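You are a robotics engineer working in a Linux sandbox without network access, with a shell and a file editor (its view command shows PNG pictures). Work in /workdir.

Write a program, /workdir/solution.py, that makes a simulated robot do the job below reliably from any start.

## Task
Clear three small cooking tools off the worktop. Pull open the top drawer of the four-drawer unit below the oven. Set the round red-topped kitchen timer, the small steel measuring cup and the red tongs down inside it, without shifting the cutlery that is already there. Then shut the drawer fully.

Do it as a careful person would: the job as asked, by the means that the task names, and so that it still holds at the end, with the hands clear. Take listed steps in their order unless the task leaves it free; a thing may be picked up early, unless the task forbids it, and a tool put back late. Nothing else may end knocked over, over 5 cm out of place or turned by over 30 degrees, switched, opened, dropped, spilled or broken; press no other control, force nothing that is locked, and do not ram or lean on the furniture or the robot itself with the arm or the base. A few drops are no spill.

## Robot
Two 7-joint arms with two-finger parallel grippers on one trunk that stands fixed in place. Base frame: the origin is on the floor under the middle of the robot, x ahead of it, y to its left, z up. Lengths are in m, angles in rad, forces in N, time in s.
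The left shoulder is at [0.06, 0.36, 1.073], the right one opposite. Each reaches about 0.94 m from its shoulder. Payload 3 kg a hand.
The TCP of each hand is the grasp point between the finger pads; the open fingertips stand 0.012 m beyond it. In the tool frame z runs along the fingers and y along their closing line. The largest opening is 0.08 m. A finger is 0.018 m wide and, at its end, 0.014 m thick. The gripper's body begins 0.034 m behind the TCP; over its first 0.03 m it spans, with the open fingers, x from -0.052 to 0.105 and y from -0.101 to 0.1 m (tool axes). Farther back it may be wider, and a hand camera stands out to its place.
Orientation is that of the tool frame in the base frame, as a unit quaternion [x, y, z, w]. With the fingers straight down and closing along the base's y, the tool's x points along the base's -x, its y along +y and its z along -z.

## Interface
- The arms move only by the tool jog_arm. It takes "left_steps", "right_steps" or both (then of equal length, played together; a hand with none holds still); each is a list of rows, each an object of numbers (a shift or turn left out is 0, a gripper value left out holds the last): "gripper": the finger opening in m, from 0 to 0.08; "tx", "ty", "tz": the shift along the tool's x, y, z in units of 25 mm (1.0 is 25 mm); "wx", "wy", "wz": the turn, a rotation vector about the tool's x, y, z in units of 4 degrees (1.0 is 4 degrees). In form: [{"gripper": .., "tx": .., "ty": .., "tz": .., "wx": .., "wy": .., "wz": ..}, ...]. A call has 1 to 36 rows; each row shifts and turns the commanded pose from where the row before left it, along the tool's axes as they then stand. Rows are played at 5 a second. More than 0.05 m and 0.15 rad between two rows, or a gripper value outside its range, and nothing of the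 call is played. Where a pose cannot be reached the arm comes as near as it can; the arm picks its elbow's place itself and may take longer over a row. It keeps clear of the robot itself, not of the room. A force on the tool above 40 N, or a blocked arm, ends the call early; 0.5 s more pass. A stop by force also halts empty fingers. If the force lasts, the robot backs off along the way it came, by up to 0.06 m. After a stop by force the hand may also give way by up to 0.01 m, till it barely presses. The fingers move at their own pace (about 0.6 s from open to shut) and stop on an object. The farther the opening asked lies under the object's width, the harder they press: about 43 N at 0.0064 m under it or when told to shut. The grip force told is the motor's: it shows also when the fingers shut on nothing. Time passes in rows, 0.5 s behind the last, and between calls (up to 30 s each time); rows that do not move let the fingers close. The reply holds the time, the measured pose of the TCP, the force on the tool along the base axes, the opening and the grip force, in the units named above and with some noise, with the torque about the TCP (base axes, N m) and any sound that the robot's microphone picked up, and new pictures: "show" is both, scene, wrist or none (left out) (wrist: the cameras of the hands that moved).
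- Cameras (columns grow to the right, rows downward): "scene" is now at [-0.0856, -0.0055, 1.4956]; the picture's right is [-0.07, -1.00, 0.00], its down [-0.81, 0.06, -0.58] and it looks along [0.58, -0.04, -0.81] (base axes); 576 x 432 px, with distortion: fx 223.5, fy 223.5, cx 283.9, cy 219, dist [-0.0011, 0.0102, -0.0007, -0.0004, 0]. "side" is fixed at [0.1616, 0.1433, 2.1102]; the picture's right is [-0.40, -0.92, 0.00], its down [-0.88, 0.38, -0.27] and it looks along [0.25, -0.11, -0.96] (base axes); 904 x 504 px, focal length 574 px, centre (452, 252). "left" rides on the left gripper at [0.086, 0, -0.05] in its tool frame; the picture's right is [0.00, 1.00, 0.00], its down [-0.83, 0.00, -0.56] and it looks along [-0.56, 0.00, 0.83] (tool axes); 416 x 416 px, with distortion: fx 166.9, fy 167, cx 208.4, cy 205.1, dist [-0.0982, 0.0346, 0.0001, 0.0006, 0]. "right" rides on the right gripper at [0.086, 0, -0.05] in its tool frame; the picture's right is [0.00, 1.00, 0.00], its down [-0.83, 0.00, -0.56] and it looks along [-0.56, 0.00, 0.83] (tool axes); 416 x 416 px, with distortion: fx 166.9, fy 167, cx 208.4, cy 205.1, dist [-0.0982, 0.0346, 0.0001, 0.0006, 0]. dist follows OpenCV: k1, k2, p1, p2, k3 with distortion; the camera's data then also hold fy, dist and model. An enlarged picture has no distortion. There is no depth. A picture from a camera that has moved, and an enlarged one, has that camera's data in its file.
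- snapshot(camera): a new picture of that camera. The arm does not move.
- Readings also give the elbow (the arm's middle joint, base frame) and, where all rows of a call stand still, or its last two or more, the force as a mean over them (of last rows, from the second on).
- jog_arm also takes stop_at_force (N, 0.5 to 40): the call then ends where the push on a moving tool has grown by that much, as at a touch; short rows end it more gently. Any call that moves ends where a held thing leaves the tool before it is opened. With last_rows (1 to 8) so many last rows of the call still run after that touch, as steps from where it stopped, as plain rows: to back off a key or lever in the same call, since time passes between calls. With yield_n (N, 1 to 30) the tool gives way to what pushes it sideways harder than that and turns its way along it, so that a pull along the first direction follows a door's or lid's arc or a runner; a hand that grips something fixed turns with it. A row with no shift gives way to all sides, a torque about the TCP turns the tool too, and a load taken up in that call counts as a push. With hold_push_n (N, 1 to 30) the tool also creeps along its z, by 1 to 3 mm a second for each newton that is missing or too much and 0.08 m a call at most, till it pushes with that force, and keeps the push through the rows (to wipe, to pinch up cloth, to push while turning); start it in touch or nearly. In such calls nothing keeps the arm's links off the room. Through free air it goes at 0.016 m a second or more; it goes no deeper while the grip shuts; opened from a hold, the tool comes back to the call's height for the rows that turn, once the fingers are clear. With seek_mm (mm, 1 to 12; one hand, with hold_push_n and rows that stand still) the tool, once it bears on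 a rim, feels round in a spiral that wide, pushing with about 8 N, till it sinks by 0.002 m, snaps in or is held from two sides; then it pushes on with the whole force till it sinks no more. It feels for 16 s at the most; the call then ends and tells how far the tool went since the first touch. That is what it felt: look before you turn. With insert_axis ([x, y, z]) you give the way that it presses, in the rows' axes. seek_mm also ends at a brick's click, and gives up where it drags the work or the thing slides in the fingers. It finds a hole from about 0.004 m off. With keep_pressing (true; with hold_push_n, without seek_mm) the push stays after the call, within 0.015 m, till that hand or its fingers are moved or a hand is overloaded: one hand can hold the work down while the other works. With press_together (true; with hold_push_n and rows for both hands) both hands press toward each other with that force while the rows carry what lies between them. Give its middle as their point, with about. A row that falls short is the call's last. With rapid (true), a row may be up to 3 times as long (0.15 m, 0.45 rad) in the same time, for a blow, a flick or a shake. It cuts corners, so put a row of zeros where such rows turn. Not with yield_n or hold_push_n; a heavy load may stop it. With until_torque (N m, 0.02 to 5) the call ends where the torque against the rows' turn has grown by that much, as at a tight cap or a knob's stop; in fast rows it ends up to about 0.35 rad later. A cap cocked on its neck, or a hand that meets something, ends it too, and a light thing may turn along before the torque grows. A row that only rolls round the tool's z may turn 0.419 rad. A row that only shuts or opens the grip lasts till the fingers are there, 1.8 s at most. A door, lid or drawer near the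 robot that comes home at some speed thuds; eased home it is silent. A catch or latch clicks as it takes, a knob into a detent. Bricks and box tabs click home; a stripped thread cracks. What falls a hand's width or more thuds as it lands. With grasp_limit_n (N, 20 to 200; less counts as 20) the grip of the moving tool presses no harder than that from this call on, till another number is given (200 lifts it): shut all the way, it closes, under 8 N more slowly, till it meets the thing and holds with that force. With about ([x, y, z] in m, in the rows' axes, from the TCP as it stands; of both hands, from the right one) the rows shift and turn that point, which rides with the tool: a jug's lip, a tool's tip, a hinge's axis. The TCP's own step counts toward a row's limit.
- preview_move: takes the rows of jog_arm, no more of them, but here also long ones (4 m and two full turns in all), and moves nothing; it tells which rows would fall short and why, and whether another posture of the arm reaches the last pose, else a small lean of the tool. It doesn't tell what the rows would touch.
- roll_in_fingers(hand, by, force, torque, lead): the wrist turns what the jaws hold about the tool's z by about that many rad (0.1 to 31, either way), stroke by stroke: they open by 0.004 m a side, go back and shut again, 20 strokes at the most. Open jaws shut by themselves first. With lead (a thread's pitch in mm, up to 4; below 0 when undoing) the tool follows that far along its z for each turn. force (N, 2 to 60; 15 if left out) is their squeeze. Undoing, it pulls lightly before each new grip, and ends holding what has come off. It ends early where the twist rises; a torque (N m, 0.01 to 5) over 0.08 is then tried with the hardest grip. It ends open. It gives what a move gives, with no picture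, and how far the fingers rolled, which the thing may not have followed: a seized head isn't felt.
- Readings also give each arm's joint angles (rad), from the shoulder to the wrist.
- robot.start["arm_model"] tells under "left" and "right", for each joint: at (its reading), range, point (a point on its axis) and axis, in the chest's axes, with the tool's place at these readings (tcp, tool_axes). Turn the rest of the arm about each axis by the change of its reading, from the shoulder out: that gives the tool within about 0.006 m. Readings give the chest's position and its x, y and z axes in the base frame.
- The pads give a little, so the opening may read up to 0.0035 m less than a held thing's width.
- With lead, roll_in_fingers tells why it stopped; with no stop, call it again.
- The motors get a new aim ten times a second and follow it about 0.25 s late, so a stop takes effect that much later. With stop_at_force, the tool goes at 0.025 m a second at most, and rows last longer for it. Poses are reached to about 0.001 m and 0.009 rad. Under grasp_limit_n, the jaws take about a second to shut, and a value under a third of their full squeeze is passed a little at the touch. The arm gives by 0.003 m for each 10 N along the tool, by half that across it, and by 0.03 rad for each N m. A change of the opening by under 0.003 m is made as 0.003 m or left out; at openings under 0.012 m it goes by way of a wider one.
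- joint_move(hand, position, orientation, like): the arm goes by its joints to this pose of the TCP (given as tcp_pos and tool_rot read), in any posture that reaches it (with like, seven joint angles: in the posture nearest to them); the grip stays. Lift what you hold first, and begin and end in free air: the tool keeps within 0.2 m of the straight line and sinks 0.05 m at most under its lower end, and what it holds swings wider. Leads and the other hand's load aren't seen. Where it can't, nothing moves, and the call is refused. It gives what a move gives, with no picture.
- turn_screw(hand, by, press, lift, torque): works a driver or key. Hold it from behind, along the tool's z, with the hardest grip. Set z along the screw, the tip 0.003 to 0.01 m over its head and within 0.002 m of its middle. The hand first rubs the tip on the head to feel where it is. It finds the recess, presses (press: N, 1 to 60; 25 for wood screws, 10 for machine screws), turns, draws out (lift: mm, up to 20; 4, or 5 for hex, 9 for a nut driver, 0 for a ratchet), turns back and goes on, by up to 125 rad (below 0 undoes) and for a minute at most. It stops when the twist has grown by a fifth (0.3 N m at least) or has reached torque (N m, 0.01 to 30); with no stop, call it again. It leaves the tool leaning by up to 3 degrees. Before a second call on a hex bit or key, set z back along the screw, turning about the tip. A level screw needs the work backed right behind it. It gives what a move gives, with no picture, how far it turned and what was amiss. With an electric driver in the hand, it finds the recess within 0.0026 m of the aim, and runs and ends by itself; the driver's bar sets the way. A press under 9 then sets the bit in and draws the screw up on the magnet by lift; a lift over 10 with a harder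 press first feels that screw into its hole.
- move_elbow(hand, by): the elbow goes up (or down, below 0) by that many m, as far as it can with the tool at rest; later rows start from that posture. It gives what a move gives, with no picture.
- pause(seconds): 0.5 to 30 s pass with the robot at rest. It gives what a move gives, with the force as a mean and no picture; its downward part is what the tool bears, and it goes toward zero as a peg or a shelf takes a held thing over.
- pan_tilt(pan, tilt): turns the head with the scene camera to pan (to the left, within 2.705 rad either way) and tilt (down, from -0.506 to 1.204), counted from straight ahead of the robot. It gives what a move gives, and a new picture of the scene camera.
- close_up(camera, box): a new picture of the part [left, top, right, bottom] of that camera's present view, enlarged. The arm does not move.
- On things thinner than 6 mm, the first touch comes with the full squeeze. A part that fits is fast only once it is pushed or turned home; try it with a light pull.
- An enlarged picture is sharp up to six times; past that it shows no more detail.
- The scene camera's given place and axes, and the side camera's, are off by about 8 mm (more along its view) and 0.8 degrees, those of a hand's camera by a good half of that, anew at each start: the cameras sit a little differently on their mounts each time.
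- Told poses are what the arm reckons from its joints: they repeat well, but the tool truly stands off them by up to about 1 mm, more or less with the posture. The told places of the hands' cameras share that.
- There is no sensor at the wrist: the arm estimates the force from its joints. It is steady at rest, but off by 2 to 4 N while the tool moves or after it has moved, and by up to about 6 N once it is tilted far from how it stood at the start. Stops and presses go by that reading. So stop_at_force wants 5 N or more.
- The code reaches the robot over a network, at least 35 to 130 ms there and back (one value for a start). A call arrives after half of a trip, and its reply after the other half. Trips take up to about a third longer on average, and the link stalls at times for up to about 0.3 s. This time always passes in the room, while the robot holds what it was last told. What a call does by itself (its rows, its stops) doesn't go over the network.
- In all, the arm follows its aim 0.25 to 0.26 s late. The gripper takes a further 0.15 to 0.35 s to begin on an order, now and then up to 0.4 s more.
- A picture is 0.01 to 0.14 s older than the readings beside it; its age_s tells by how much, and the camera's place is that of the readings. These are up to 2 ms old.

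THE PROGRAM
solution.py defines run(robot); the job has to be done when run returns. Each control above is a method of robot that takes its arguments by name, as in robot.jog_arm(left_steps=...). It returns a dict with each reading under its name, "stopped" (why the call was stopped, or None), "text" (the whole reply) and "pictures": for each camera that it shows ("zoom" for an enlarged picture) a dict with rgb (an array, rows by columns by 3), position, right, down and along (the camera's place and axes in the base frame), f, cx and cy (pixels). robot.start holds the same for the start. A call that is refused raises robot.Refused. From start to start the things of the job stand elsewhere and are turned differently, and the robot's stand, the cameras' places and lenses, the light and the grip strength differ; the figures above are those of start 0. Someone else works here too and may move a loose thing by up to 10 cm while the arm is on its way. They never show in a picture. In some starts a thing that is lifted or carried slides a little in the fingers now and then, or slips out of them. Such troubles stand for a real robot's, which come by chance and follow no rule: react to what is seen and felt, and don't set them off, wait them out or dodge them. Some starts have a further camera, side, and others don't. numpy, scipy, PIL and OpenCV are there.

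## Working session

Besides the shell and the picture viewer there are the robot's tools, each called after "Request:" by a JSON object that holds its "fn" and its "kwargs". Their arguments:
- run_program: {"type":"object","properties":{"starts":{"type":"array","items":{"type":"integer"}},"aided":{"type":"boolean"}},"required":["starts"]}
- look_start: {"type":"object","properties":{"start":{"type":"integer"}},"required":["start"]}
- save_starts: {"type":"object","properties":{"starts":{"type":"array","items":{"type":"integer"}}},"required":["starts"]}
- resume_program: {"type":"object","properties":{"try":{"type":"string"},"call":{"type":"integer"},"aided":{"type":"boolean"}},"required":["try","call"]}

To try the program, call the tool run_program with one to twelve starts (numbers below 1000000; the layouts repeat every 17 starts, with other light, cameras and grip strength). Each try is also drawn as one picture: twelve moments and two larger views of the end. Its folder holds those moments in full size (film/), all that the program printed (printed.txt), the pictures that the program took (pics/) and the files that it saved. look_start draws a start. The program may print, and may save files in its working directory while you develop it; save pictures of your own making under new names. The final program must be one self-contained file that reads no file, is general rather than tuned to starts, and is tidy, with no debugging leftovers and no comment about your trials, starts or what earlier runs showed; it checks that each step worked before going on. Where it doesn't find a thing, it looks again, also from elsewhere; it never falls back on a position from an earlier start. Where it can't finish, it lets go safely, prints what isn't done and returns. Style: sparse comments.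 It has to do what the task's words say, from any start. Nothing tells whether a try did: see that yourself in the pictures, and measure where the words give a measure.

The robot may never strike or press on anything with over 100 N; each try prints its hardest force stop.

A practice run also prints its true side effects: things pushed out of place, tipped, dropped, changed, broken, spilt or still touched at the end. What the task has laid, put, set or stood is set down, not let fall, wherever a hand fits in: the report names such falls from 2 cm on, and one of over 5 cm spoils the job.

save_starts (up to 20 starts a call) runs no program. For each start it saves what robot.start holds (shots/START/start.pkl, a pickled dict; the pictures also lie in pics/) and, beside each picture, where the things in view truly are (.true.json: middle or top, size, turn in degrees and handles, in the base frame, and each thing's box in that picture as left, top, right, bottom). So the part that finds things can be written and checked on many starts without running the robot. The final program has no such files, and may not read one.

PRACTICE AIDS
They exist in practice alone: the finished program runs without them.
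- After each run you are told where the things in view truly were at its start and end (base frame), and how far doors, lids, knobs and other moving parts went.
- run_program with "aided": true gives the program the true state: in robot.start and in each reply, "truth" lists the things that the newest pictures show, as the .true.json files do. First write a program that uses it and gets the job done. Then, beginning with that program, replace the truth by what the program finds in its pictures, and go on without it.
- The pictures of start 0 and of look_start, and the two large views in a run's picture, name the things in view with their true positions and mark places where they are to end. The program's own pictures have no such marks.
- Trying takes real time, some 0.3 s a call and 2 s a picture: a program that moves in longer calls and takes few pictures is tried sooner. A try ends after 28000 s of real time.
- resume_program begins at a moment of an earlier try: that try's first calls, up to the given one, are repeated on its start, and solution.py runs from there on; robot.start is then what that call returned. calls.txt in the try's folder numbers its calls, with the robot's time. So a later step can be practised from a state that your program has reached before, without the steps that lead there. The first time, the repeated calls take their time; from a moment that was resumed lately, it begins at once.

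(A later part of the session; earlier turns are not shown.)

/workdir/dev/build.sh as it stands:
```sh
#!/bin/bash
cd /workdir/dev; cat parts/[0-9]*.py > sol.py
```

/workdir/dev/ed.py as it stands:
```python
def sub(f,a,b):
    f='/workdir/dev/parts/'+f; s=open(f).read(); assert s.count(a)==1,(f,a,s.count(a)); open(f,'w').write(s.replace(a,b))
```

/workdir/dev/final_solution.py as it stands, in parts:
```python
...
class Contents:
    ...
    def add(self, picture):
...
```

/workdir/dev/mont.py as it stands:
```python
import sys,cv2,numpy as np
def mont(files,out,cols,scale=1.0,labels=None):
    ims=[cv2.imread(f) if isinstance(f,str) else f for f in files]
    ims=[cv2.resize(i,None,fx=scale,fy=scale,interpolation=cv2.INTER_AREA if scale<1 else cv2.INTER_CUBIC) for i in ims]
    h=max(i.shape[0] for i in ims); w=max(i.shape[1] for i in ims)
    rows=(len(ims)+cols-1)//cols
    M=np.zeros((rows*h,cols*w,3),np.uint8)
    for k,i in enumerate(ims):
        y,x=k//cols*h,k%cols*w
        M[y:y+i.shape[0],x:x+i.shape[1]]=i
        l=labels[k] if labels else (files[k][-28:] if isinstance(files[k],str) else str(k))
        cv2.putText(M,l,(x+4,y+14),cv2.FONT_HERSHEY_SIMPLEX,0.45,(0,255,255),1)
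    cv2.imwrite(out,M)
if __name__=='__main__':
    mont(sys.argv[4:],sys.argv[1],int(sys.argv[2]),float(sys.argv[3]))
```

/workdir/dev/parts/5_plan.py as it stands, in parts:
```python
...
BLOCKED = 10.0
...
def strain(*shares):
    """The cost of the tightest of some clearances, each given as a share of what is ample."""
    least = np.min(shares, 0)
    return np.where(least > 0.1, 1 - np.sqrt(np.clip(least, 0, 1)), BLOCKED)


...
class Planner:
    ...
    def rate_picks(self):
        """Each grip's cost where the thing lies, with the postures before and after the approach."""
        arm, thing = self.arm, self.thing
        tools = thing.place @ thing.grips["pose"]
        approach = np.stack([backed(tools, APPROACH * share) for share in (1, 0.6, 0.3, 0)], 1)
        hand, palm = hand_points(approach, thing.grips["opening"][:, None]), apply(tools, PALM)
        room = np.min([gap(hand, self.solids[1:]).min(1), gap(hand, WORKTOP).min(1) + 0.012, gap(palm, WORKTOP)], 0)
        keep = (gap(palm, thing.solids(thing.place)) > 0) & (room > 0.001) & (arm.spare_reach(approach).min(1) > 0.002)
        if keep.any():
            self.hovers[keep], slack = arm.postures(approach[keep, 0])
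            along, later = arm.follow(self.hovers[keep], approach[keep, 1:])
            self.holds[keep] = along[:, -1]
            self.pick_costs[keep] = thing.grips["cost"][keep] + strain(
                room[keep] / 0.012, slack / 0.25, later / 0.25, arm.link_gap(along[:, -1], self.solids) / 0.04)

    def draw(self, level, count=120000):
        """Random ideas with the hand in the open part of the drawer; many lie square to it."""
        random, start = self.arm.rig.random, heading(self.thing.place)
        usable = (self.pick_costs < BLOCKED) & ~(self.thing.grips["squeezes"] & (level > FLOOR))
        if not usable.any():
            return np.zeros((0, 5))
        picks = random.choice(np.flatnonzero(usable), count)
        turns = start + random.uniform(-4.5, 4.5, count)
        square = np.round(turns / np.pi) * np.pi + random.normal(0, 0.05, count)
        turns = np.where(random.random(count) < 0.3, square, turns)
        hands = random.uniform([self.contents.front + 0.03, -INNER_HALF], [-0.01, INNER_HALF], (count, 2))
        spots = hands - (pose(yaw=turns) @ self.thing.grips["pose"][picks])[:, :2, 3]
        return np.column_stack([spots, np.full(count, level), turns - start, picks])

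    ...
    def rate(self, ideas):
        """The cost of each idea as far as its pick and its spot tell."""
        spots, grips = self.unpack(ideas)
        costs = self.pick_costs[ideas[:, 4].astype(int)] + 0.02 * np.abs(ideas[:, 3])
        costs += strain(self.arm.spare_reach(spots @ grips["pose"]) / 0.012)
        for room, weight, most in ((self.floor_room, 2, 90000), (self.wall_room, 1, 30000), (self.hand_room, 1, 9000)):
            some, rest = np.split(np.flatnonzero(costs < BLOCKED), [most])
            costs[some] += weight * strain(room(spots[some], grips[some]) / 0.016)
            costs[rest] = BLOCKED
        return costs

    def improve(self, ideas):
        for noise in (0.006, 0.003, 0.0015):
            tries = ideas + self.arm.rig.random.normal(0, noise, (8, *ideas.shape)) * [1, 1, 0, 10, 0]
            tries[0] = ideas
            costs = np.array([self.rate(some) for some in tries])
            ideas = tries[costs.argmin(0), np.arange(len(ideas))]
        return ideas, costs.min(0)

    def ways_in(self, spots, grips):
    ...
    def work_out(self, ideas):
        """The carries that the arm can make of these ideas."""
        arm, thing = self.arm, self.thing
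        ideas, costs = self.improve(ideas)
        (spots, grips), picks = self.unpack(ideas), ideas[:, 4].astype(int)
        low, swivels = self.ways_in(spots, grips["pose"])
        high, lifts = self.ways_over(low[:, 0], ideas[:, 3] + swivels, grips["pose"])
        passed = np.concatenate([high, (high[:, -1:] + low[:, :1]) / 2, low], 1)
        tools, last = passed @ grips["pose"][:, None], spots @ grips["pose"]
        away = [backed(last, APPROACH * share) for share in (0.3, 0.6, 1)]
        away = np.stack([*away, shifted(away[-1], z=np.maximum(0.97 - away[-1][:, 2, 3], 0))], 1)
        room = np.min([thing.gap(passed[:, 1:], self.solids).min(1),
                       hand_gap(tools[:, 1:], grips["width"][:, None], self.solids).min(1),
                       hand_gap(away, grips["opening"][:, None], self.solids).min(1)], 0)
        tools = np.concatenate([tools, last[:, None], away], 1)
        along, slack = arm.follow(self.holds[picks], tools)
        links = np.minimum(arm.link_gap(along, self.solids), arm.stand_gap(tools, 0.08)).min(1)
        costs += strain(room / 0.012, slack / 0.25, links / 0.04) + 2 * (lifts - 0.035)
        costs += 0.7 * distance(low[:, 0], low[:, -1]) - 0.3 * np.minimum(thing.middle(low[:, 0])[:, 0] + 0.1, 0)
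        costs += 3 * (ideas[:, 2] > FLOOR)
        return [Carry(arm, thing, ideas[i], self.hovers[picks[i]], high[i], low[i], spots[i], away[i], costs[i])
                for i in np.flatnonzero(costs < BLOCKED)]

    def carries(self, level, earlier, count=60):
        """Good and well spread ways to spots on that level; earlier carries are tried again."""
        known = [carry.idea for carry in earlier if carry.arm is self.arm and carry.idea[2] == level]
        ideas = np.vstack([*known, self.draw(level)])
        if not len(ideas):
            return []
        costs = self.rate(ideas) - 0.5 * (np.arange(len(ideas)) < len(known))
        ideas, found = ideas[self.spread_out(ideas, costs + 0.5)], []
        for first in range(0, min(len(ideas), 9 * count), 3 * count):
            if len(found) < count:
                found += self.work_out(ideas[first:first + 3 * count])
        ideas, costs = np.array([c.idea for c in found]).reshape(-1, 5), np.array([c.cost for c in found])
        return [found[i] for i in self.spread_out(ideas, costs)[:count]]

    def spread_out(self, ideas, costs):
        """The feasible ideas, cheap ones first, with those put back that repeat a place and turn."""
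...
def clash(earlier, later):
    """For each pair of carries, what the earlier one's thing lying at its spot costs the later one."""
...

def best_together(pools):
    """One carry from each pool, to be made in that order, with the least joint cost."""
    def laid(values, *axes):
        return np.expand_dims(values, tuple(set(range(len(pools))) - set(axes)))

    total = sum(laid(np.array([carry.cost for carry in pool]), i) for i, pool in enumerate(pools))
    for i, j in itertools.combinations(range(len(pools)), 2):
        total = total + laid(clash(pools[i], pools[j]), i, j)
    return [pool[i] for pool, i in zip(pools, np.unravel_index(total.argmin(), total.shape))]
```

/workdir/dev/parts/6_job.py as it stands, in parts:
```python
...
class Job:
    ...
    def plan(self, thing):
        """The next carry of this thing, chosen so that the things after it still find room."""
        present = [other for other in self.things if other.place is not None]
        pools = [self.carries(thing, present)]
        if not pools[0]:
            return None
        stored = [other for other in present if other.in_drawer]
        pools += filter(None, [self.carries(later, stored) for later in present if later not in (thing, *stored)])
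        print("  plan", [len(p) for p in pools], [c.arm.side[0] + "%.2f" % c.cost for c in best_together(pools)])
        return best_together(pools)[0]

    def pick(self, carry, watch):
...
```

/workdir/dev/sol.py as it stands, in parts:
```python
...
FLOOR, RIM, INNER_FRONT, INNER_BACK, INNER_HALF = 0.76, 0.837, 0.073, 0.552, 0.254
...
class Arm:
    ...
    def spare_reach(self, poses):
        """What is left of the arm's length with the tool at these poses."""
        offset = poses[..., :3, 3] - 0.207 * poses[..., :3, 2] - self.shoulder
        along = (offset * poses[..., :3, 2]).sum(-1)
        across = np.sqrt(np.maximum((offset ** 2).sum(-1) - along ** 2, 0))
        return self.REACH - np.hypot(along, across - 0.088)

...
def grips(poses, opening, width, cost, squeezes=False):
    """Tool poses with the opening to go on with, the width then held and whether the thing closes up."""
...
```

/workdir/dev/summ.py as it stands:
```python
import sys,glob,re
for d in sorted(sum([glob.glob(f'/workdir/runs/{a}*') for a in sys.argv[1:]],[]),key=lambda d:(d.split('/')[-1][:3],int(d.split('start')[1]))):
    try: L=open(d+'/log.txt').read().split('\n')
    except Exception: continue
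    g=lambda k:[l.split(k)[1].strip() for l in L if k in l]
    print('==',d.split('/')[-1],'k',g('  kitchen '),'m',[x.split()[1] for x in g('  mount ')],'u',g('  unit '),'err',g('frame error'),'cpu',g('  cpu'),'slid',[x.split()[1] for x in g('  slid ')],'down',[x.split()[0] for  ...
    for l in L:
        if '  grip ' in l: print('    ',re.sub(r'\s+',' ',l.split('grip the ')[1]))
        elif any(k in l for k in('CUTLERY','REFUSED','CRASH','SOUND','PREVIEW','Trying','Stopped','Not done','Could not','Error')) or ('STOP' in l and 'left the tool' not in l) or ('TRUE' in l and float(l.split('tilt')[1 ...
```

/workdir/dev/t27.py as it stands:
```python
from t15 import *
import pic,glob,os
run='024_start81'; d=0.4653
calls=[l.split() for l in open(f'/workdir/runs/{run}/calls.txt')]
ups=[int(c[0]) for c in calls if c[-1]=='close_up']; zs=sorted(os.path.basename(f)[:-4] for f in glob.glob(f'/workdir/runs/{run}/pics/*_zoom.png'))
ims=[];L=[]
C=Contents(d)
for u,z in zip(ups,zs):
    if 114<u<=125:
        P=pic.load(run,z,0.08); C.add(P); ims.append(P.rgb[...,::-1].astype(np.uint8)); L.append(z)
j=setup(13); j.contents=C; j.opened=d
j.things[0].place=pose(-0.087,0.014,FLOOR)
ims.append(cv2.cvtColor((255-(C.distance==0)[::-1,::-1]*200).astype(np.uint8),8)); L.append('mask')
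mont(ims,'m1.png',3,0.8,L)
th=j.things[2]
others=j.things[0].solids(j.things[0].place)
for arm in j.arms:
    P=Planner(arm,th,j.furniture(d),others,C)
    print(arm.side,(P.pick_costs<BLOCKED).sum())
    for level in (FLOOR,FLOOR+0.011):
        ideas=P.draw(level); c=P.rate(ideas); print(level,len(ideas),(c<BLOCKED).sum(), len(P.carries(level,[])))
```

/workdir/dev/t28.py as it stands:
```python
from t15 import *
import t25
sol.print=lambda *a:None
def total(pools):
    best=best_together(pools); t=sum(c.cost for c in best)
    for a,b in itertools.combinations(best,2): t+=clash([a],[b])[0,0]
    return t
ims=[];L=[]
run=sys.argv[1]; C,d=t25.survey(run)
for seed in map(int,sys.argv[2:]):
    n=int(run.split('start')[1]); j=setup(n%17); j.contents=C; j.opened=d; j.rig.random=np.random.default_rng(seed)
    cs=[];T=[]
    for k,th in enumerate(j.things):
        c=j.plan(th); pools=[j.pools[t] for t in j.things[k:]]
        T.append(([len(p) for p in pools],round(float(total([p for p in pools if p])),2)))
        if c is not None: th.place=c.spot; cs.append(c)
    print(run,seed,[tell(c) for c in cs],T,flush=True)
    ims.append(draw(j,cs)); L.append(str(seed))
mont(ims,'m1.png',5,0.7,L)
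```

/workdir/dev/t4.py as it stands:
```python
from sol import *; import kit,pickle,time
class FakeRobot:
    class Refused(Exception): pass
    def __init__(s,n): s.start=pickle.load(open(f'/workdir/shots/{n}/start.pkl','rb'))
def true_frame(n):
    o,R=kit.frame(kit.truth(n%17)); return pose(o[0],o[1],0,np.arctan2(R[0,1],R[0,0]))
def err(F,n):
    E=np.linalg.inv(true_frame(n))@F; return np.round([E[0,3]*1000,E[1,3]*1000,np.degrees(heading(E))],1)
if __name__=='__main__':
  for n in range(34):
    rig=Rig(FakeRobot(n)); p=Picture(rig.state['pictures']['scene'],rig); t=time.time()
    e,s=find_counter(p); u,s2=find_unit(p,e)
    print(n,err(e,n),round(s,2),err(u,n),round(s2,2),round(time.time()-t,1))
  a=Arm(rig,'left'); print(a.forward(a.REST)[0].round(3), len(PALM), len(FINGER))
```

View /workdir/dev/m1.png

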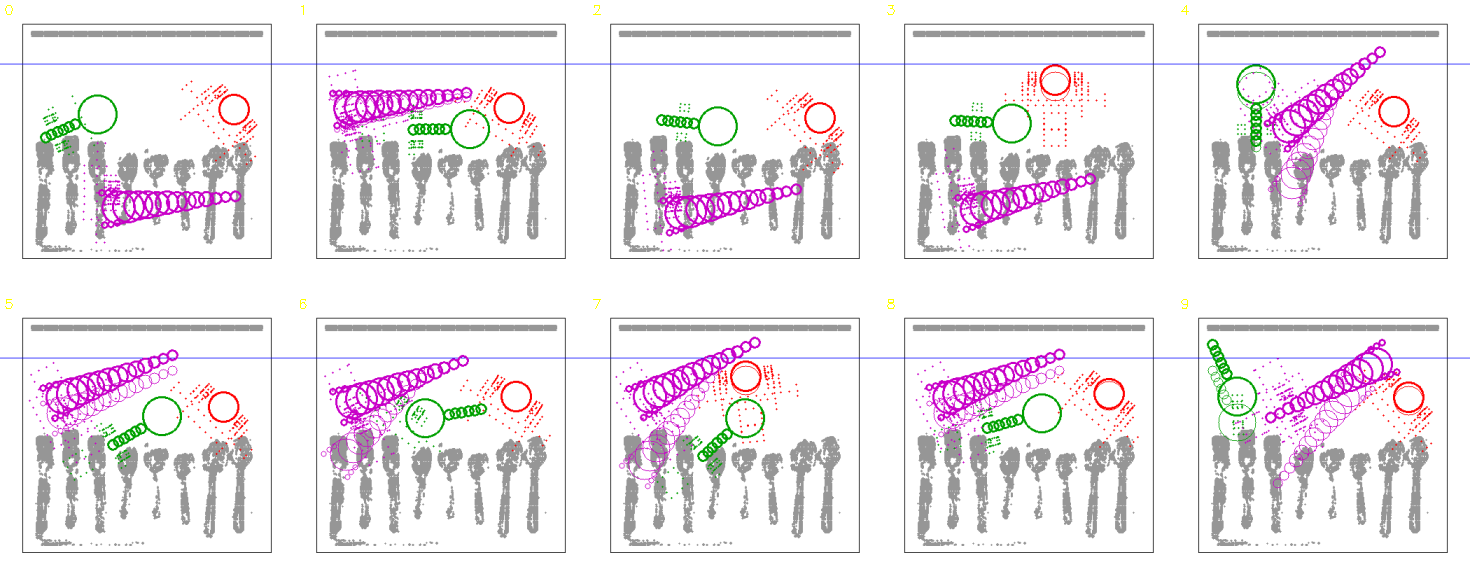

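```bash
cd /workdir/dev; cat > e.py <<'EOF'
from ed import sub
f='5_plan.py'
sub(f,'''        usable = (self.pick_costs < BLOCKED) & ~(self.thing.grips["squeezes"] & (level > FLOOR))
        if not usable.any():
            return np.zeros((0, 5))
        picks = random.choice(np.flatnonzero(usable), count)
''','''        picks = random.choice(np.flatnonzero(self.pick_costs < BLOCKED), count)
''')
sub(f,'''        costs += strain(self.arm.spare_reach(spots @ grips["pose"]) / 0.012)
''','''        costs += strain(self.arm.spare_reach(spots @ grips["pose"]) / 0.012)
        costs += (ideas[:, 2] > FLOOR) * (1 + 2 * grips["squeezes"])  # springing open, it could drag the cutlery
''')
sub(f,'''        costs += 3 * (ideas[:, 2] > FLOOR)
''','')
sub(f,'''        return ideas, costs.min(0)
''','''        return ideas
''')
sub(f,'''        arm, thing = self.arm, self.thing
        ideas, costs = self.improve(ideas)
''','''        arm, thing, costs = self.arm, self.thing, self.rate(ideas)
''')
sub(f,'''        """Good and well spread ways to spots on that level; earlier carries are tried again."""
        known = [carry.idea for carry in earlier if carry.arm is self.arm and carry.idea[2] == level]
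        ideas = np.vstack([*known, self.draw(level)])
        if not len(ideas):
            return []
''','''        """Good and well spread ways to spots on that level, and the first of the earlier ones that still work."""
        if self.pick_costs.min() >= BLOCKED:
            return []
        known = [carry.idea for carry in earlier if carry.arm is self.arm and carry.idea[2] == level]
        kept = self.work_out(np.array(known[:15])) if known else []
        ideas = np.vstack([*known, self.draw(level)])
''')
sub(f,'''                found += self.work_out(ideas[first:first + 3 * count])
''','''                found += self.work_out(self.improve(ideas[first:first + 3 * count]))
''')
sub(f,'''        return [found[i] for i in self.spread_out(ideas, costs)[:count]]
''','''        return kept + [found[i] for i in self.spread_out(ideas, costs)[:count]]
''')
sub(f,'''def best_together(pools):
    """One carry from each pool, to be made in that order, with the least joint cost."""
    def laid(values, *axes):
        return np.expand_dims(values, tuple(set(range(len(pools))) - set(axes)))

    total = sum(laid(np.array([carry.cost for carry in pool]), i) for i, pool in enumerate(pools))
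    for i, j in itertools.combinations(range(len(pools)), 2):
        total = total + laid(clash(pools[i], pools[j]), i, j)
    return [pool[i] for pool, i in zip(pools, np.unravel_index(total.argmin(), total.shape))]''','''def rank_together(pools):
    """Sort each pool by the least joint cost of making one carry from every pool, in that order."""
    def other_axes(*axes):
        return tuple(set(range(len(pools))) - set(axes))

    total = sum(np.expand_dims([carry.cost for carry in pool], other_axes(i)) for i, pool in enumerate(pools))
    for i, j in itertools.combinations(range(len(pools)), 2):
        total = total + np.expand_dims(clash(pools[i], pools[j]), other_axes(i, j))
    for i, pool in enumerate(pools):
        pool[:] = [pool[k] for k in total.min(other_axes(i)).argsort()]''')
sub('6_job.py','''        print("  plan", [len(p) for p in pools], [c.arm.side[0] + "%.2f" % c.cost for c in best_together(pools)])
        return best_together(pools)[0]
''','''        rank_together(pools)
        print("  plan", [len(p) for p in pools], [p[0].arm.side[0] + "%.2f" % p[0].cost for p in pools], round(float(sum(clash(a[:1], b[:1])[0, 0] for a, b in itertools.combinations(pools, 2))), 2))
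        return pools[0][0]
''')
EOF
python3 e.py; ./build.sh; sed -i 's/best=best_together(pools);/best=[p[0] for p in pools];/' t28.py; timeout 560 python3 t28.py 024_start83 0 1 2 3 4 5 6 7 8 9; timeout 100 python3 t27.py
```

```text
024_start83 0 ['r 0.26 r41 l35', 'l 0.44 r0 l55', 'l 0.70 r0 l35'] [([120, 60, 9], 1.8), ([75, 36], 1.53), ([9], 0.7)]
024_start83 1 ['r 0.08 r30 l35', 'l 0.25 r-14 l35', 'l 0.49 r0 l35'] [([120, 60, 11], 1.03), ([75, 26], 0.9), ([8], 0.49)]
024_start83 2 ['r 0.37 r42 l35', 'l 0.45 r0 l55', 'l 0.47 r0 l35'] [([120, 60, 9], 1.7), ([75, 30], 1.11), ([18], 0.47)]
024_start83 3 ['r 0.27 r-42 l35', 'l 0.47 r0 l55', 'l 0.61 r0 l35'] [([120, 60, 12], 1.8), ([75, 20], 1.5), ([16], 0.61)]
024_start83 4 ['r 0.08 r29 l35', 'l 0.11 r0 l55', 'l 2.75 r0 l35'] [([120, 60, 12], 10.47), ([75, 26], 3.04), ([2], 2.75)]
024_start83 5 ['r 0.08 r30 l35', 'l 0.27 r-14 l55', 'l 0.62 r0 l35'] [([120, 60, 15], 1.21), ([75, 39], 1.05), ([4], 0.62)]
024_start83 6 ['r 0.22 r42 l35', 'l 0.46 r-29 l35', 'l 0.46 r0 l35'] [([120, 60, 17], 1.27), ([75, 35], 1.0), ([14], 0.46)]
024_start83 7 ['r 0.27 r-41 l35', 'l 0.28 r-14 l55', 'l 1.39 r0 l35'] [([120, 60, 18], 2.29), ([74, 23], 1.71), ([2], 1.39)]
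024_start83 8 ['r 0.23 r42 l35', 'l 0.22 r-14 l35', 'l 0.67 r0 l35'] [([120, 60, 3], 10.96), ([75, 15], 1.11), ([4], 0.67)]
024_start83 9 ['r 0.31 r41 l35', 'l 0.38 r0 l35', 'l 0.85 r-14 l35'] [([120, 60, 12], 2.86), ([75, 34], 1.76), ([8], 0.85)]
left 1
0.76 120000 0 0
0.771 120000 331 60
right 10
0.76 120000 0 0
0.771 120000 570 60
```

```bash
cd /workdir/dev; cat > e.py <<'EOF'
from ed import sub
f='5_plan.py'
sub(f,'''        costs += (ideas[:, 2] > FLOOR) * (1 + 2 * grips["squeezes"])  # springing open, it could drag the cutlery
''','''        costs += 2 * (grips["squeezes"] & (ideas[:, 2] > FLOOR))  # springing open, it could drag the cutlery
''')
EOF
python3 e.py; ./build.sh; timeout 560 python3 t15.py m1.png 0 1 2 3 4 5 6 7 8 9 10 11 12 13 14 15 16
```

```text
0 d 0.468 ['l 0.05 r0 l55', 'l 0.05 r0 l55', 'r 0.04 r14 l35'] [120, 73, 82] 62.4s
1 d 0.468 ['r 0.24 r53 l55', 'l 0.09 r0 l55', 'r 0.38 r0 l35'] [120, 71, 46] 78.4s
2 d 0.468 ['l 0.12 r14 l85', 'r 0.15 r0 l55', 'r 0.11 r14 l35'] [120, 136, 32] 71.1s
3 d 0.468 ['l 0.07 r14 l55', 'l 0.06 r0 l55', 'r 0.03 r0 l35'] [120, 69, 146] 101.6s
4 d 0.468 ['l 0.16 r30 l55', 'l 0.06 r0 l55', 'l 0.04 r0 l35'] [60, 74, 75] 60.1s
5 d 0.468 ['l 0.00 r0 l35', 'l 0.06 r0 l55', 'l 0.14 r0 l35'] [60, 67, 36] 42.5s
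6 d 0.334 ['l 1.91 r41 l35', 'l 0.20 r29 l35', 'l 0.48 r0 l35 ONTOP'] [14, 75, 50] 49.9s
7 d 0.468 ['l 0.32 r41 l55', 'l 0.13 r0 l55', 'r 0.11 r14 l35'] [120, 73, 116] 60.1s
8 d 0.468 ['l 0.00 r0 l35', 'l 0.06 r0 l55', 'l 0.18 r0 l35'] [60, 68, 75] 30.9s
```

Request:
{"fn": "run_program", "kwargs": {"starts": [81,83,98,100], "aided": true}}

```text
start 81: the program ran to its end; ended at 423 s after 219 calls; force stops 0; side effects: none; picture: runs/025_start81/film.png
truly, at the start (base frame, m): top drawer middle [1.012, -0.265, 0.779], slid to 0.0 (shut 0.0, open 0.475); kitchen timer middle [0.96, 0.156, 0.927], turned -165.0 degrees; measuring cup middle [0.935, 0.431, 0.936], turned -82.0 degrees; tongs middle [0.887, -0.05, 0.925], turned 10.0 degrees; dial middle [0.96, 0.156, 0.958], turned to 0.0 degrees (shut 0.0, open 355.0)
truly, at the end (base frame, m): top drawer middle [1.012, -0.265, 0.779], slid to 0.0 (shut 0.0, open 0.475); kitchen timer middle [1.15, -0.226, 0.778], turned -167.0 degrees; measuring cup middle [1.204, -0.141, 0.786], turned -35.0 degrees; tongs middle [1.177, -0.366, 0.775], turned -56.0 degrees
truly, parts that move: top drawer slides from 0 (shut) to 475 (open) mm: 0 at the start, 0 to 464.4 on the way, 0 at the end; dial turns from 0 (shut) to 355 (open) degrees: 0 at the start, 0 to 0 on the way, 0 at the end; second drawer slides from 0 (shut) to 475 (open) mm: 0 at the start, 0 to 0 on the way, 0 at the end; third drawer slides from 0 (shut) to 475 (open) mm: 0 at the start, 0 to 0 on the way, 0 at the end; oven door turns from 0 (shut) to 88 (open) degrees: 0 at the start, 0 to 0 on the way, 0 at the end
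Trying again: the tongs had been moved.
All three are in the drawer and it is shut.

start 83: the program ran to its end; ended at 383 s after 195 calls; force stops 0; side effects: none; picture: runs/025_start83/film.png
truly, at the start (base frame, m): top drawer middle [1.044, 0.104, 0.779], slid to 0.0 (shut 0.0, open 0.475); kitchen timer middle [0.612, 0.291, 0.927], turned 93.0 degrees; measuring cup middle [0.454, 0.537, 0.936], turned 118.0 degrees; tongs middle [0.736, 0.365, 0.925], turned -53.0 degrees; dial middle [0.612, 0.291, 0.958], turned to 0.0 degrees (shut 0.0, open 355.0)
truly, at the end (base frame, m): top drawer middle [1.044, 0.104, 0.779], slid to 0.0 (shut 0.0, open 0.475); kitchen timer middle [1.251, 0.078, 0.778], turned 48.0 degrees; measuring cup middle [1.032, 0.355, 0.786], turned -139.0 degrees; tongs middle [1.152, 0.225, 0.775], turned 156.0 degrees
truly, parts that move: top drawer slides from 0 (shut) to 475 (open) mm: 0 at the start, 0 to 464.9 on the way, 0 at the end; dial turns from 0 (shut) to 355 (open) degrees: 0 at the start, 0 to 0 on the way, 0 at the end; oven door turns from 0 (shut) to 88 (open) degrees: 0 at the start, 0 to 0 on the way, 0 at the end; second drawer slides from 0 (shut) to 475 (open) mm: 0 at the start, 0 to 0 on the way, 0 at the end; third drawer slides from 0 (shut) to 475 (open) mm: 0 at the start, 0 to 0 on the way, 0 at the end
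All three are in the drawer and it is shut.

start 98: the program ran to its end; ended at 439 s after 217 calls; force stops 0; side effects: none; picture: runs/025_start98/film.png
truly, at the start (base frame, m): top drawer middle [1.012, -0.265, 0.779], slid to 0.0 (shut 0.0, open 0.475); kitchen timer middle [0.96, 0.156, 0.927], turned -165.0 degrees; measuring cup middle [0.935, 0.431, 0.936], turned -82.0 degrees; tongs middle [0.887, -0.049, 0.925], turned 10.0 degrees; pot holder middle [0.885, -0.385, 0.916]
truly, at the end (base frame, m): top drawer middle [1.012, -0.265, 0.779], slid to 0.0 (shut 0.0, open 0.475); kitchen timer middle [1.176, -0.197, 0.778], turned -155.0 degrees; measuring cup middle [1.09, -0.332, 0.786], turned -129.0 degrees; tongs middle [1.153, -0.113, 0.775], turned 7.0 degrees
truly, parts that move: top drawer slides from 0 (shut) to 475 (open) mm: 0 at the start, 0 to 465 on the way, 0 at the end; dial turns from 0 (shut) to 355 (open) degrees: 0 at the start, 0 to 0 on the way, 0 at the end; second drawer slides from 0 (shut) to 475 (open) mm: 0 at the start, 0 to 0 on the way, 0 at the end; third drawer slides from 0 (shut) to 475 (open) mm: 0 at the start, 0 to 0 on the way, 0 at the end; oven door turns from 0 (shut) to 88 (open) degrees: 0 at the start, 0 to 0 on the way, 0 at the end
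Trying again: the measuring cup had been moved.
All three are in the drawer and it is shut.

start 100: the program ran to its end; ended at 387 s after 195 calls; force stops 0; side effects: none; picture: runs/025_start100/film.png
truly, at the start (base frame, m): top drawer middle [1.044, 0.104, 0.779], slid to 0.0 (shut 0.0, open 0.475); kitchen timer middle [0.612, 0.291, 0.927], turned 93.0 degrees; measuring cup middle [0.454, 0.537, 0.936], turned 118.0 degrees; tongs middle [0.736, 0.365, 0.925], turned -53.0 degrees; dial middle [0.612, 0.291, 0.958], turned to 0.0 degrees (shut 0.0, open 355.0)
truly, at the end (base frame, m): top drawer middle [1.044, 0.104, 0.779], slid to 0.0 (shut 0.0, open 0.475); kitchen timer middle [1.252, 0.072, 0.778], turned 46.0 degrees; measuring cup middle [1.03, 0.359, 0.786], turned -136.0 degrees; tongs middle [1.149, 0.229, 0.775], turned 159.0 degrees
truly, parts that move: top drawer slides from 0 (shut) to 475 (open) mm: 0 at the start, 0 to 462.2 on the way, 0 at the end; dial turns from 0 (shut) to 355 (open) degrees: 0 at the start, 0 to 0 on the way, 0 at the end; oven door turns from 0 (shut) to 88 (open) degrees: 0 at the start, 0 to 0 on the way, 0 at the end; second drawer slides from 0 (shut) to 475 (open) mm: 0 at the start, 0 to 0 on the way, 0 at the end; third drawer slides from 0 (shut) to 475 (open) mm: 0 at the start, 0 to 0 on the way, 0 at the end
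All three are in the drawer and it is shut.
```

```bash
cd /workdir/dev; python3 summ.py 025; cat wrapper.py; cat dbg.py; uptime; ps aux --sort=-%cpu | head -5
```

```text
== 025_start81 k ['0.98'] m ['0.81', '0.91'] u ['0.38 0.64'] err ['[ 0.003 -0.584] 0.01'] cpu ['96'] slid ['0.1699', '0.465', '0.1727', '0.0025'] down ['0.0009', '0.0046', '0.0005']
     timer left [0. 0. 0.042] rise 54 to [0.384 0.039 0.76 ] 0 lift 0.055 in 0.0
     measuring cup left [-0.037 0. 0.043] rise 35 to [0.403 0.145 0.76 ] -44 lift 0.055 in 0.044
     tongs right [0.09 0. 0.018] rise -15 to [0.324 0.024 0.76 ] -77 lift 0.035 in 0.066
  ! 297.8 #156 Trying again: the tongs had been moved.
     tongs right [0.09 0. 0.018] rise -15 to [ 0.323 -0. 0.76 ] -55 lift 0.035 in 0.053
== 025_start83 k ['0.87'] m ['0.83', '0.94'] u ['0.37 0.7'] err ['[-0.483 -1.659] 0.18'] cpu ['91'] slid ['0.1704', '0.4652', '0.1732', '0.0003'] down ['-0.0003', '-0.0015', '-0.0004']
     timer right [0. 0. 0.038] rise 30 to [ 0.373 -0.162 0.76 ] -45 lift 0.035 in 0.0
     measuring cup left [0.11 0. 0.05] rise 0 to [0.455 0.185 0.76 ] 176 lift 0.055 in 0.041
     tongs left [0.237 0.031 0.027] rise 0 to [ 0.468 -0.105 0.76 ] 112 lift 0.035 in 0.029
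== 025_start98 k ['0.96'] m ['0.82', '0.86'] u ['0.39 0.65'] err ['[-0.289 -2.779] 0.03'] cpu ['118'] slid ['0.1709', '0.4659', '0.171', '0.0015'] down ['0.0009', '0.0013', '-0.0029']
     timer left [0. 0. 0.042] rise 54 to [0.409 0.071 0.76 ] 13 lift 0.055 in 0.0
     measuring cup left [-0.026 -0.026 0.043] rise 35 to [ 0.349 -0.036 0.76 ] -158 lift 0.055 in 0.0
  ! 249.2 #125 Trying again: the measuring cup had been moved.
     measuring cup left [-0.034 -0.014 0.043] rise 35 to [ 0.348 -0.033 0.76 ] -137 lift 0.055 in 0.0
     tongs right [0.09 0. 0.018] rise 15 to [0.259 0.121 0.771] 9 lift 0.035 in 0.075
== 025_start100 k ['0.88'] m ['0.88', '0.94'] u ['0.39 0.7'] err ['[ 2.217 -0.605] 0.20'] cpu ['88'] slid ['0.17', '0.4653', '0.1708', '0.0036'] down ['0.0', '-0.0007', '-0.0004']
     timer right [0. 0. 0.038] rise 30 to [ 0.37 -0.168 0.76 ] -47 lift 0.035 in 0.0
     measuring cup left [0.11 0. 0.05] rise 0 to [0.459 0.189 0.76 ] 179 lift 0.055 in 0.045
     tongs left [0.237 0.031 0.027] rise 0 to [ 0.477 -0.1 0.76 ] 114 lift 0.035 in 0.039
import sys; sys.path.insert(0,'/workdir/dev')
from dbg import run
"""Runs sol.py, logging what it prints (and the truth, if aided) to log.txt; the program itself never reads the truth."""
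import sys; sys.path.insert(0,'/workdir/dev')
import sol, builtins, traceback, pickle, time
from sol import *
np.set_printoptions(precision=3,suppress=True,linewidth=200)
OFF={'kitchen timer':pose(),'measuring cup':pose(-0.0435),'tongs':pose(-0.136,-0.015)}
import os
SHOW=[int(v) for v in open('/workdir/dev/show.txt').read().split()]
def run(robot):
    log=open('log.txt','w'); J=[]; last={}; first={}; n=[0]
    def out(*a):
        t=J[0].rig.state['time_s'] if J else 0
        builtins.print('%5.1f #%d'%(t,n[0]),*a,file=log,flush=True)
        if a and isinstance(a[0],str) and not a[0].startswith(' '): builtins.print(*a)
    sol.print=out
    init=Job.__init__
    TF=[None]
    def watch(truth):
        d=[t for t in truth if t['name']=='top drawer']
        if d and TF[0] is None:
            d=d[0]; a=-np.array(d['axis'][:2]); TF[0]=pose(*d['handles'][0][:2],0,np.arctan2(a[1],a[0]))@pose(d['now'])
        if d and isinstance(d,list): d=d[0]
        if TF[0] is None: return
        B=np.linalg.inv(TF[0])
        if d: last['d']=d['now']
        for t in truth:
            if t['name'] in OFF:
                c=apply(B,np.array([t['centre']]))[0]
                if c[2]<UNDER: c[0]+=last.get('d',0)
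                o=last.get(t['name'])
                if o is None or np.linalg.norm(o-c)>0.004:
                    last[t['name']]=c; out('  TRUE',t['name'],c,'yaw %.0f'%(t['yaw']-np.degrees(heading(TF[0]))),'tilt',t['tilt'])
            if t['name'] in ('fork','spoon','teaspoon') and d:
                c=apply(B,np.array([t['centre']]))[0]+[last['d'],0,0]
                k=(t['name'],round((c[1]-0.21)/0.056)); o=first.setdefault(k,c)
                if np.linalg.norm(o-c)>0.003: out('  CUTLERY MOVED',k,c-o); first[k]=c
    def new(self,robot):
        init(self,robot); J.append(self); call=self.rig.call
        def spy(name,**a):
            n[0]+=1
            if name=='jog_arm' and SHOW and SHOW[0]<=n[0]<=SHOW[1]: a['show']='both'
            try: r=call(name,**a)
            except Exception as e: out('  REFUSED',e,a,[x.joints for x in self.arms]); raise
            if r.get('stopped') and 'as much as was asked' not in r['stopped']: out('  STOP',r['stopped'][:200])
            if 'sound' in r.get('text',''): out('  SOUND',[l for l in r['text'].split('\n') if 'sound' in l])
            if r.get('truth') and r.get('pictures'): watch(r['truth'])
            return r
        self.rig.call=spy
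        watch(robot.start.get('truth') or [])
    Job.__init__=new
    t=time.process_time()
    try: sol.run(robot)
    except Exception: out('CRASH',traceback.format_exc()[-700:])
    finally: Job.__init__=init
    if J and TF[0] is not None:
        E=np.linalg.inv(TF[0])@J[0].rig.frame; out('  frame error',E[:2,3]*1000,'%.2f'%np.degrees(heading(E)))
    out('  cpu %.0f'%(time.process_time()-t))
 05:41:08 up  4:15,  0 users,  load average: 0.47, 1.43, 1.58
USER       PID %CPU %MEM    VSZ   RSS TTY      STAT START   TIME COMMAND
agent     5895 50.0  0.1   7112  4196 ?        R    05:41   0:00 ps aux --sort=-%cpu
root       677  0.9  0.0      0     0 ?        I    01:25   2:22 [kdamond.0]
root         1  0.6  0.3  65784 13512 ?        S<Ll 01:25   1:35 /process_api --firecracker-init --addr 0.0.0.0:2024 --max-ws-buffer-size 32768 --block-local-connections --log-vsock-port 5002 --control-vsock-port 5001 --listen-vsock-port 2024 --tcp-readiness-only --auth-required
```

```bash
cd /workdir/dev; grep -v "  find" ../runs/025_start98/log.txt | tail -22 | cut -c1-150; python3 - <<'EOF'
import glob,cv2
from mont import mont
ims=[];L=[]
for r in ['025_start98','025_start81','025_start83','025_start100','024_start74','024_start78']:
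    f=sorted(glob.glob(f'/workdir/runs/{r}/pics/*_zoom.png'))[-1]; ims.append(cv2.imread(f)); L.append(r)
mont(ims,'m1.png',3,1.0,L)
EOF
```

```text
258.7 #133   grip the measuring cup left [-0.034 -0.014  0.043] rise 35 to [ 0.348 -0.033  0.76 ] -137 lift 0.055 in 0.0
275.6 #137   shows the measuring cup 0.43 0.64
277.9 #139   shows the measuring cup 0.28 0.41
279.4 #141   shows the measuring cup 0.24 0.37
281.0 #143   shows the measuring cup 0.15 0.25
299.5 #150   down 0.0013 0.005
312.7 #157   TRUE measuring cup [ 0.323 -0.067  0.786] yaw -129 tilt 0
312.7 #158   shows the measuring cup 0.45 1.0
319.0 #163   plan [70] ['r2.25'] 0.0
319.0 #163   grip the tongs right [0.09  0.    0.018] rise 15 to [0.259 0.121 0.771] 9 lift 0.035 in 0.075
333.1 #167   shows the tongs 0.92 0.9
335.3 #169   shows the tongs 0.84 0.83
336.8 #171   shows the tongs 0.73 0.7
338.4 #173   shows the tongs 0.46 0.52
354.8 #179   down -0.0029 0.013
371.8 #189   TRUE tongs [0.386 0.152 0.775] yaw 7 tilt 0
371.8 #190   shows the tongs 0.69 0.96
395.2 #197   slid left 0.171 0.018
427.8 #211   slid right 0.0015 0.012
439.2 #217 All three are in the drawer and it is shut.
439.2 #217   frame error [-0.289 -2.779] 0.03
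439.2 #217   cpu 118
```

View /workdir/dev/m1.png

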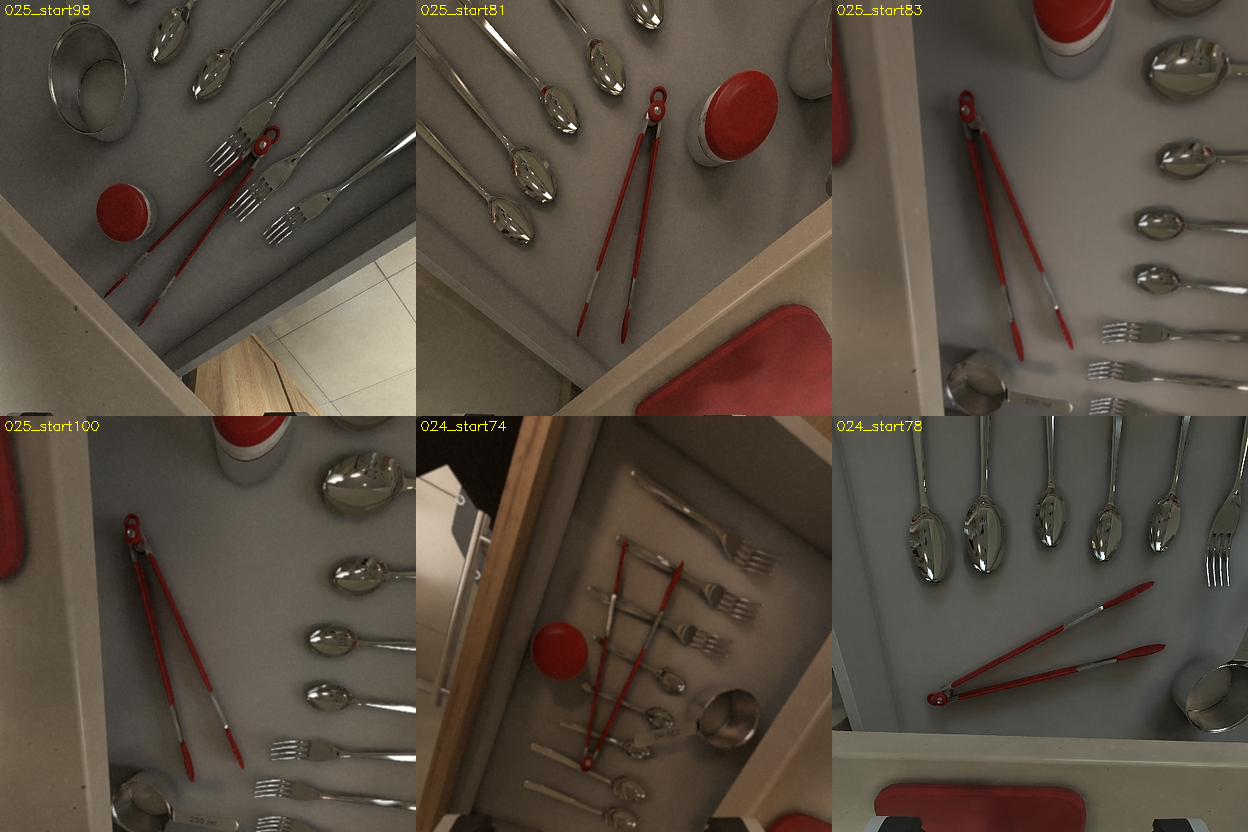

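```bash
cd /workdir/dev; cat final.py; ./build.sh; python3 final.py; python3 -m pyflakes final_solution.py 2>&1 | head; grep -n "print(" final_solution.py; grep -n -i "truth\|open(\|debug\|start [0-9]\|trial" final_solution.py; python3 - <<'EOF'
import ast,re,collections
src=open('/workdir/dev/final_solution.py').read(); T=ast.parse(src)
names=collections.Counter(re.findall(r'[A-Za-z_]\w*',src))
defs=set()
for n in ast.walk(T):
    if isinstance(n,(ast.FunctionDef,ast.ClassDef)): defs.add(n.name)
    if isinstance(n,ast.Name) and isinstance(n.ctx,ast.Store): defs.add(n.id)
    if isinstance(n,ast.Attribute) and isinstance(n.ctx,ast.Store): defs.add(n.attr)
    if isinstance(n,ast.arg): defs.add(n.arg)
print('used once:',[d for d in defs if names[d]<2])
for f in ast.walk(T):
    if isinstance(f,ast.FunctionDef):
        st={n.id for n in ast.walk(f) if isinstance(n,ast.Name) and isinstance(n.ctx,ast.Store)}|{a.arg for a in f.args.args}
        ld={n.id for n in ast.walk(f) if isinstance(n,ast.Name) and isinstance(n.ctx,ast.Load)}
        u=st-ld-{'_','self'}
        if u: print(f.name,u)
EOF
```

```text
import ast
s=open('/workdir/dev/sol.py').read(); L=s.split('\n'); drop=set()
for n in ast.walk(ast.parse(s)):
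    if isinstance(n,ast.Expr) and isinstance(n.value,ast.Call) and getattr(n.value.func,'id','')=='print':
        a=n.value.args[0]
        if isinstance(a,ast.Constant) and a.value.startswith('  '): drop|=set(range(n.lineno-1,n.end_lineno))
out='\n'.join(l for i,l in enumerate(L) if i not in drop); ast.parse(out)
open('/workdir/dev/final_solution.py','w').write(out)
print(len(out.split('\n')),'lines; long:'); [print(i+1,len(l),l.strip()[:60]) for i,l in enumerate(out.split('\n')) if len(l)>120]
1437 lines; long:
python3.13: No module named pyflakes
1177:        print(f"Could not see {thing.name} anywhere.")
1303:                    print(f"Found no way to carry {thing.name} into the drawer.")
1310:                print(f"Trying again: {trouble}.")
1381:                print(f"Trying again: {trouble}.")
1434:        print(f"Stopped: {trouble}.")
1436:    print(f"Not done: {', '.join(undone)}." if undone else "All three are in the drawer and it is shut.")
used once: ['run']
```

```bash
cd /workdir/dev; cp final_solution.py ../solution.py; cp final_solution.py final_v2a.py
```

```text
(no output)
```

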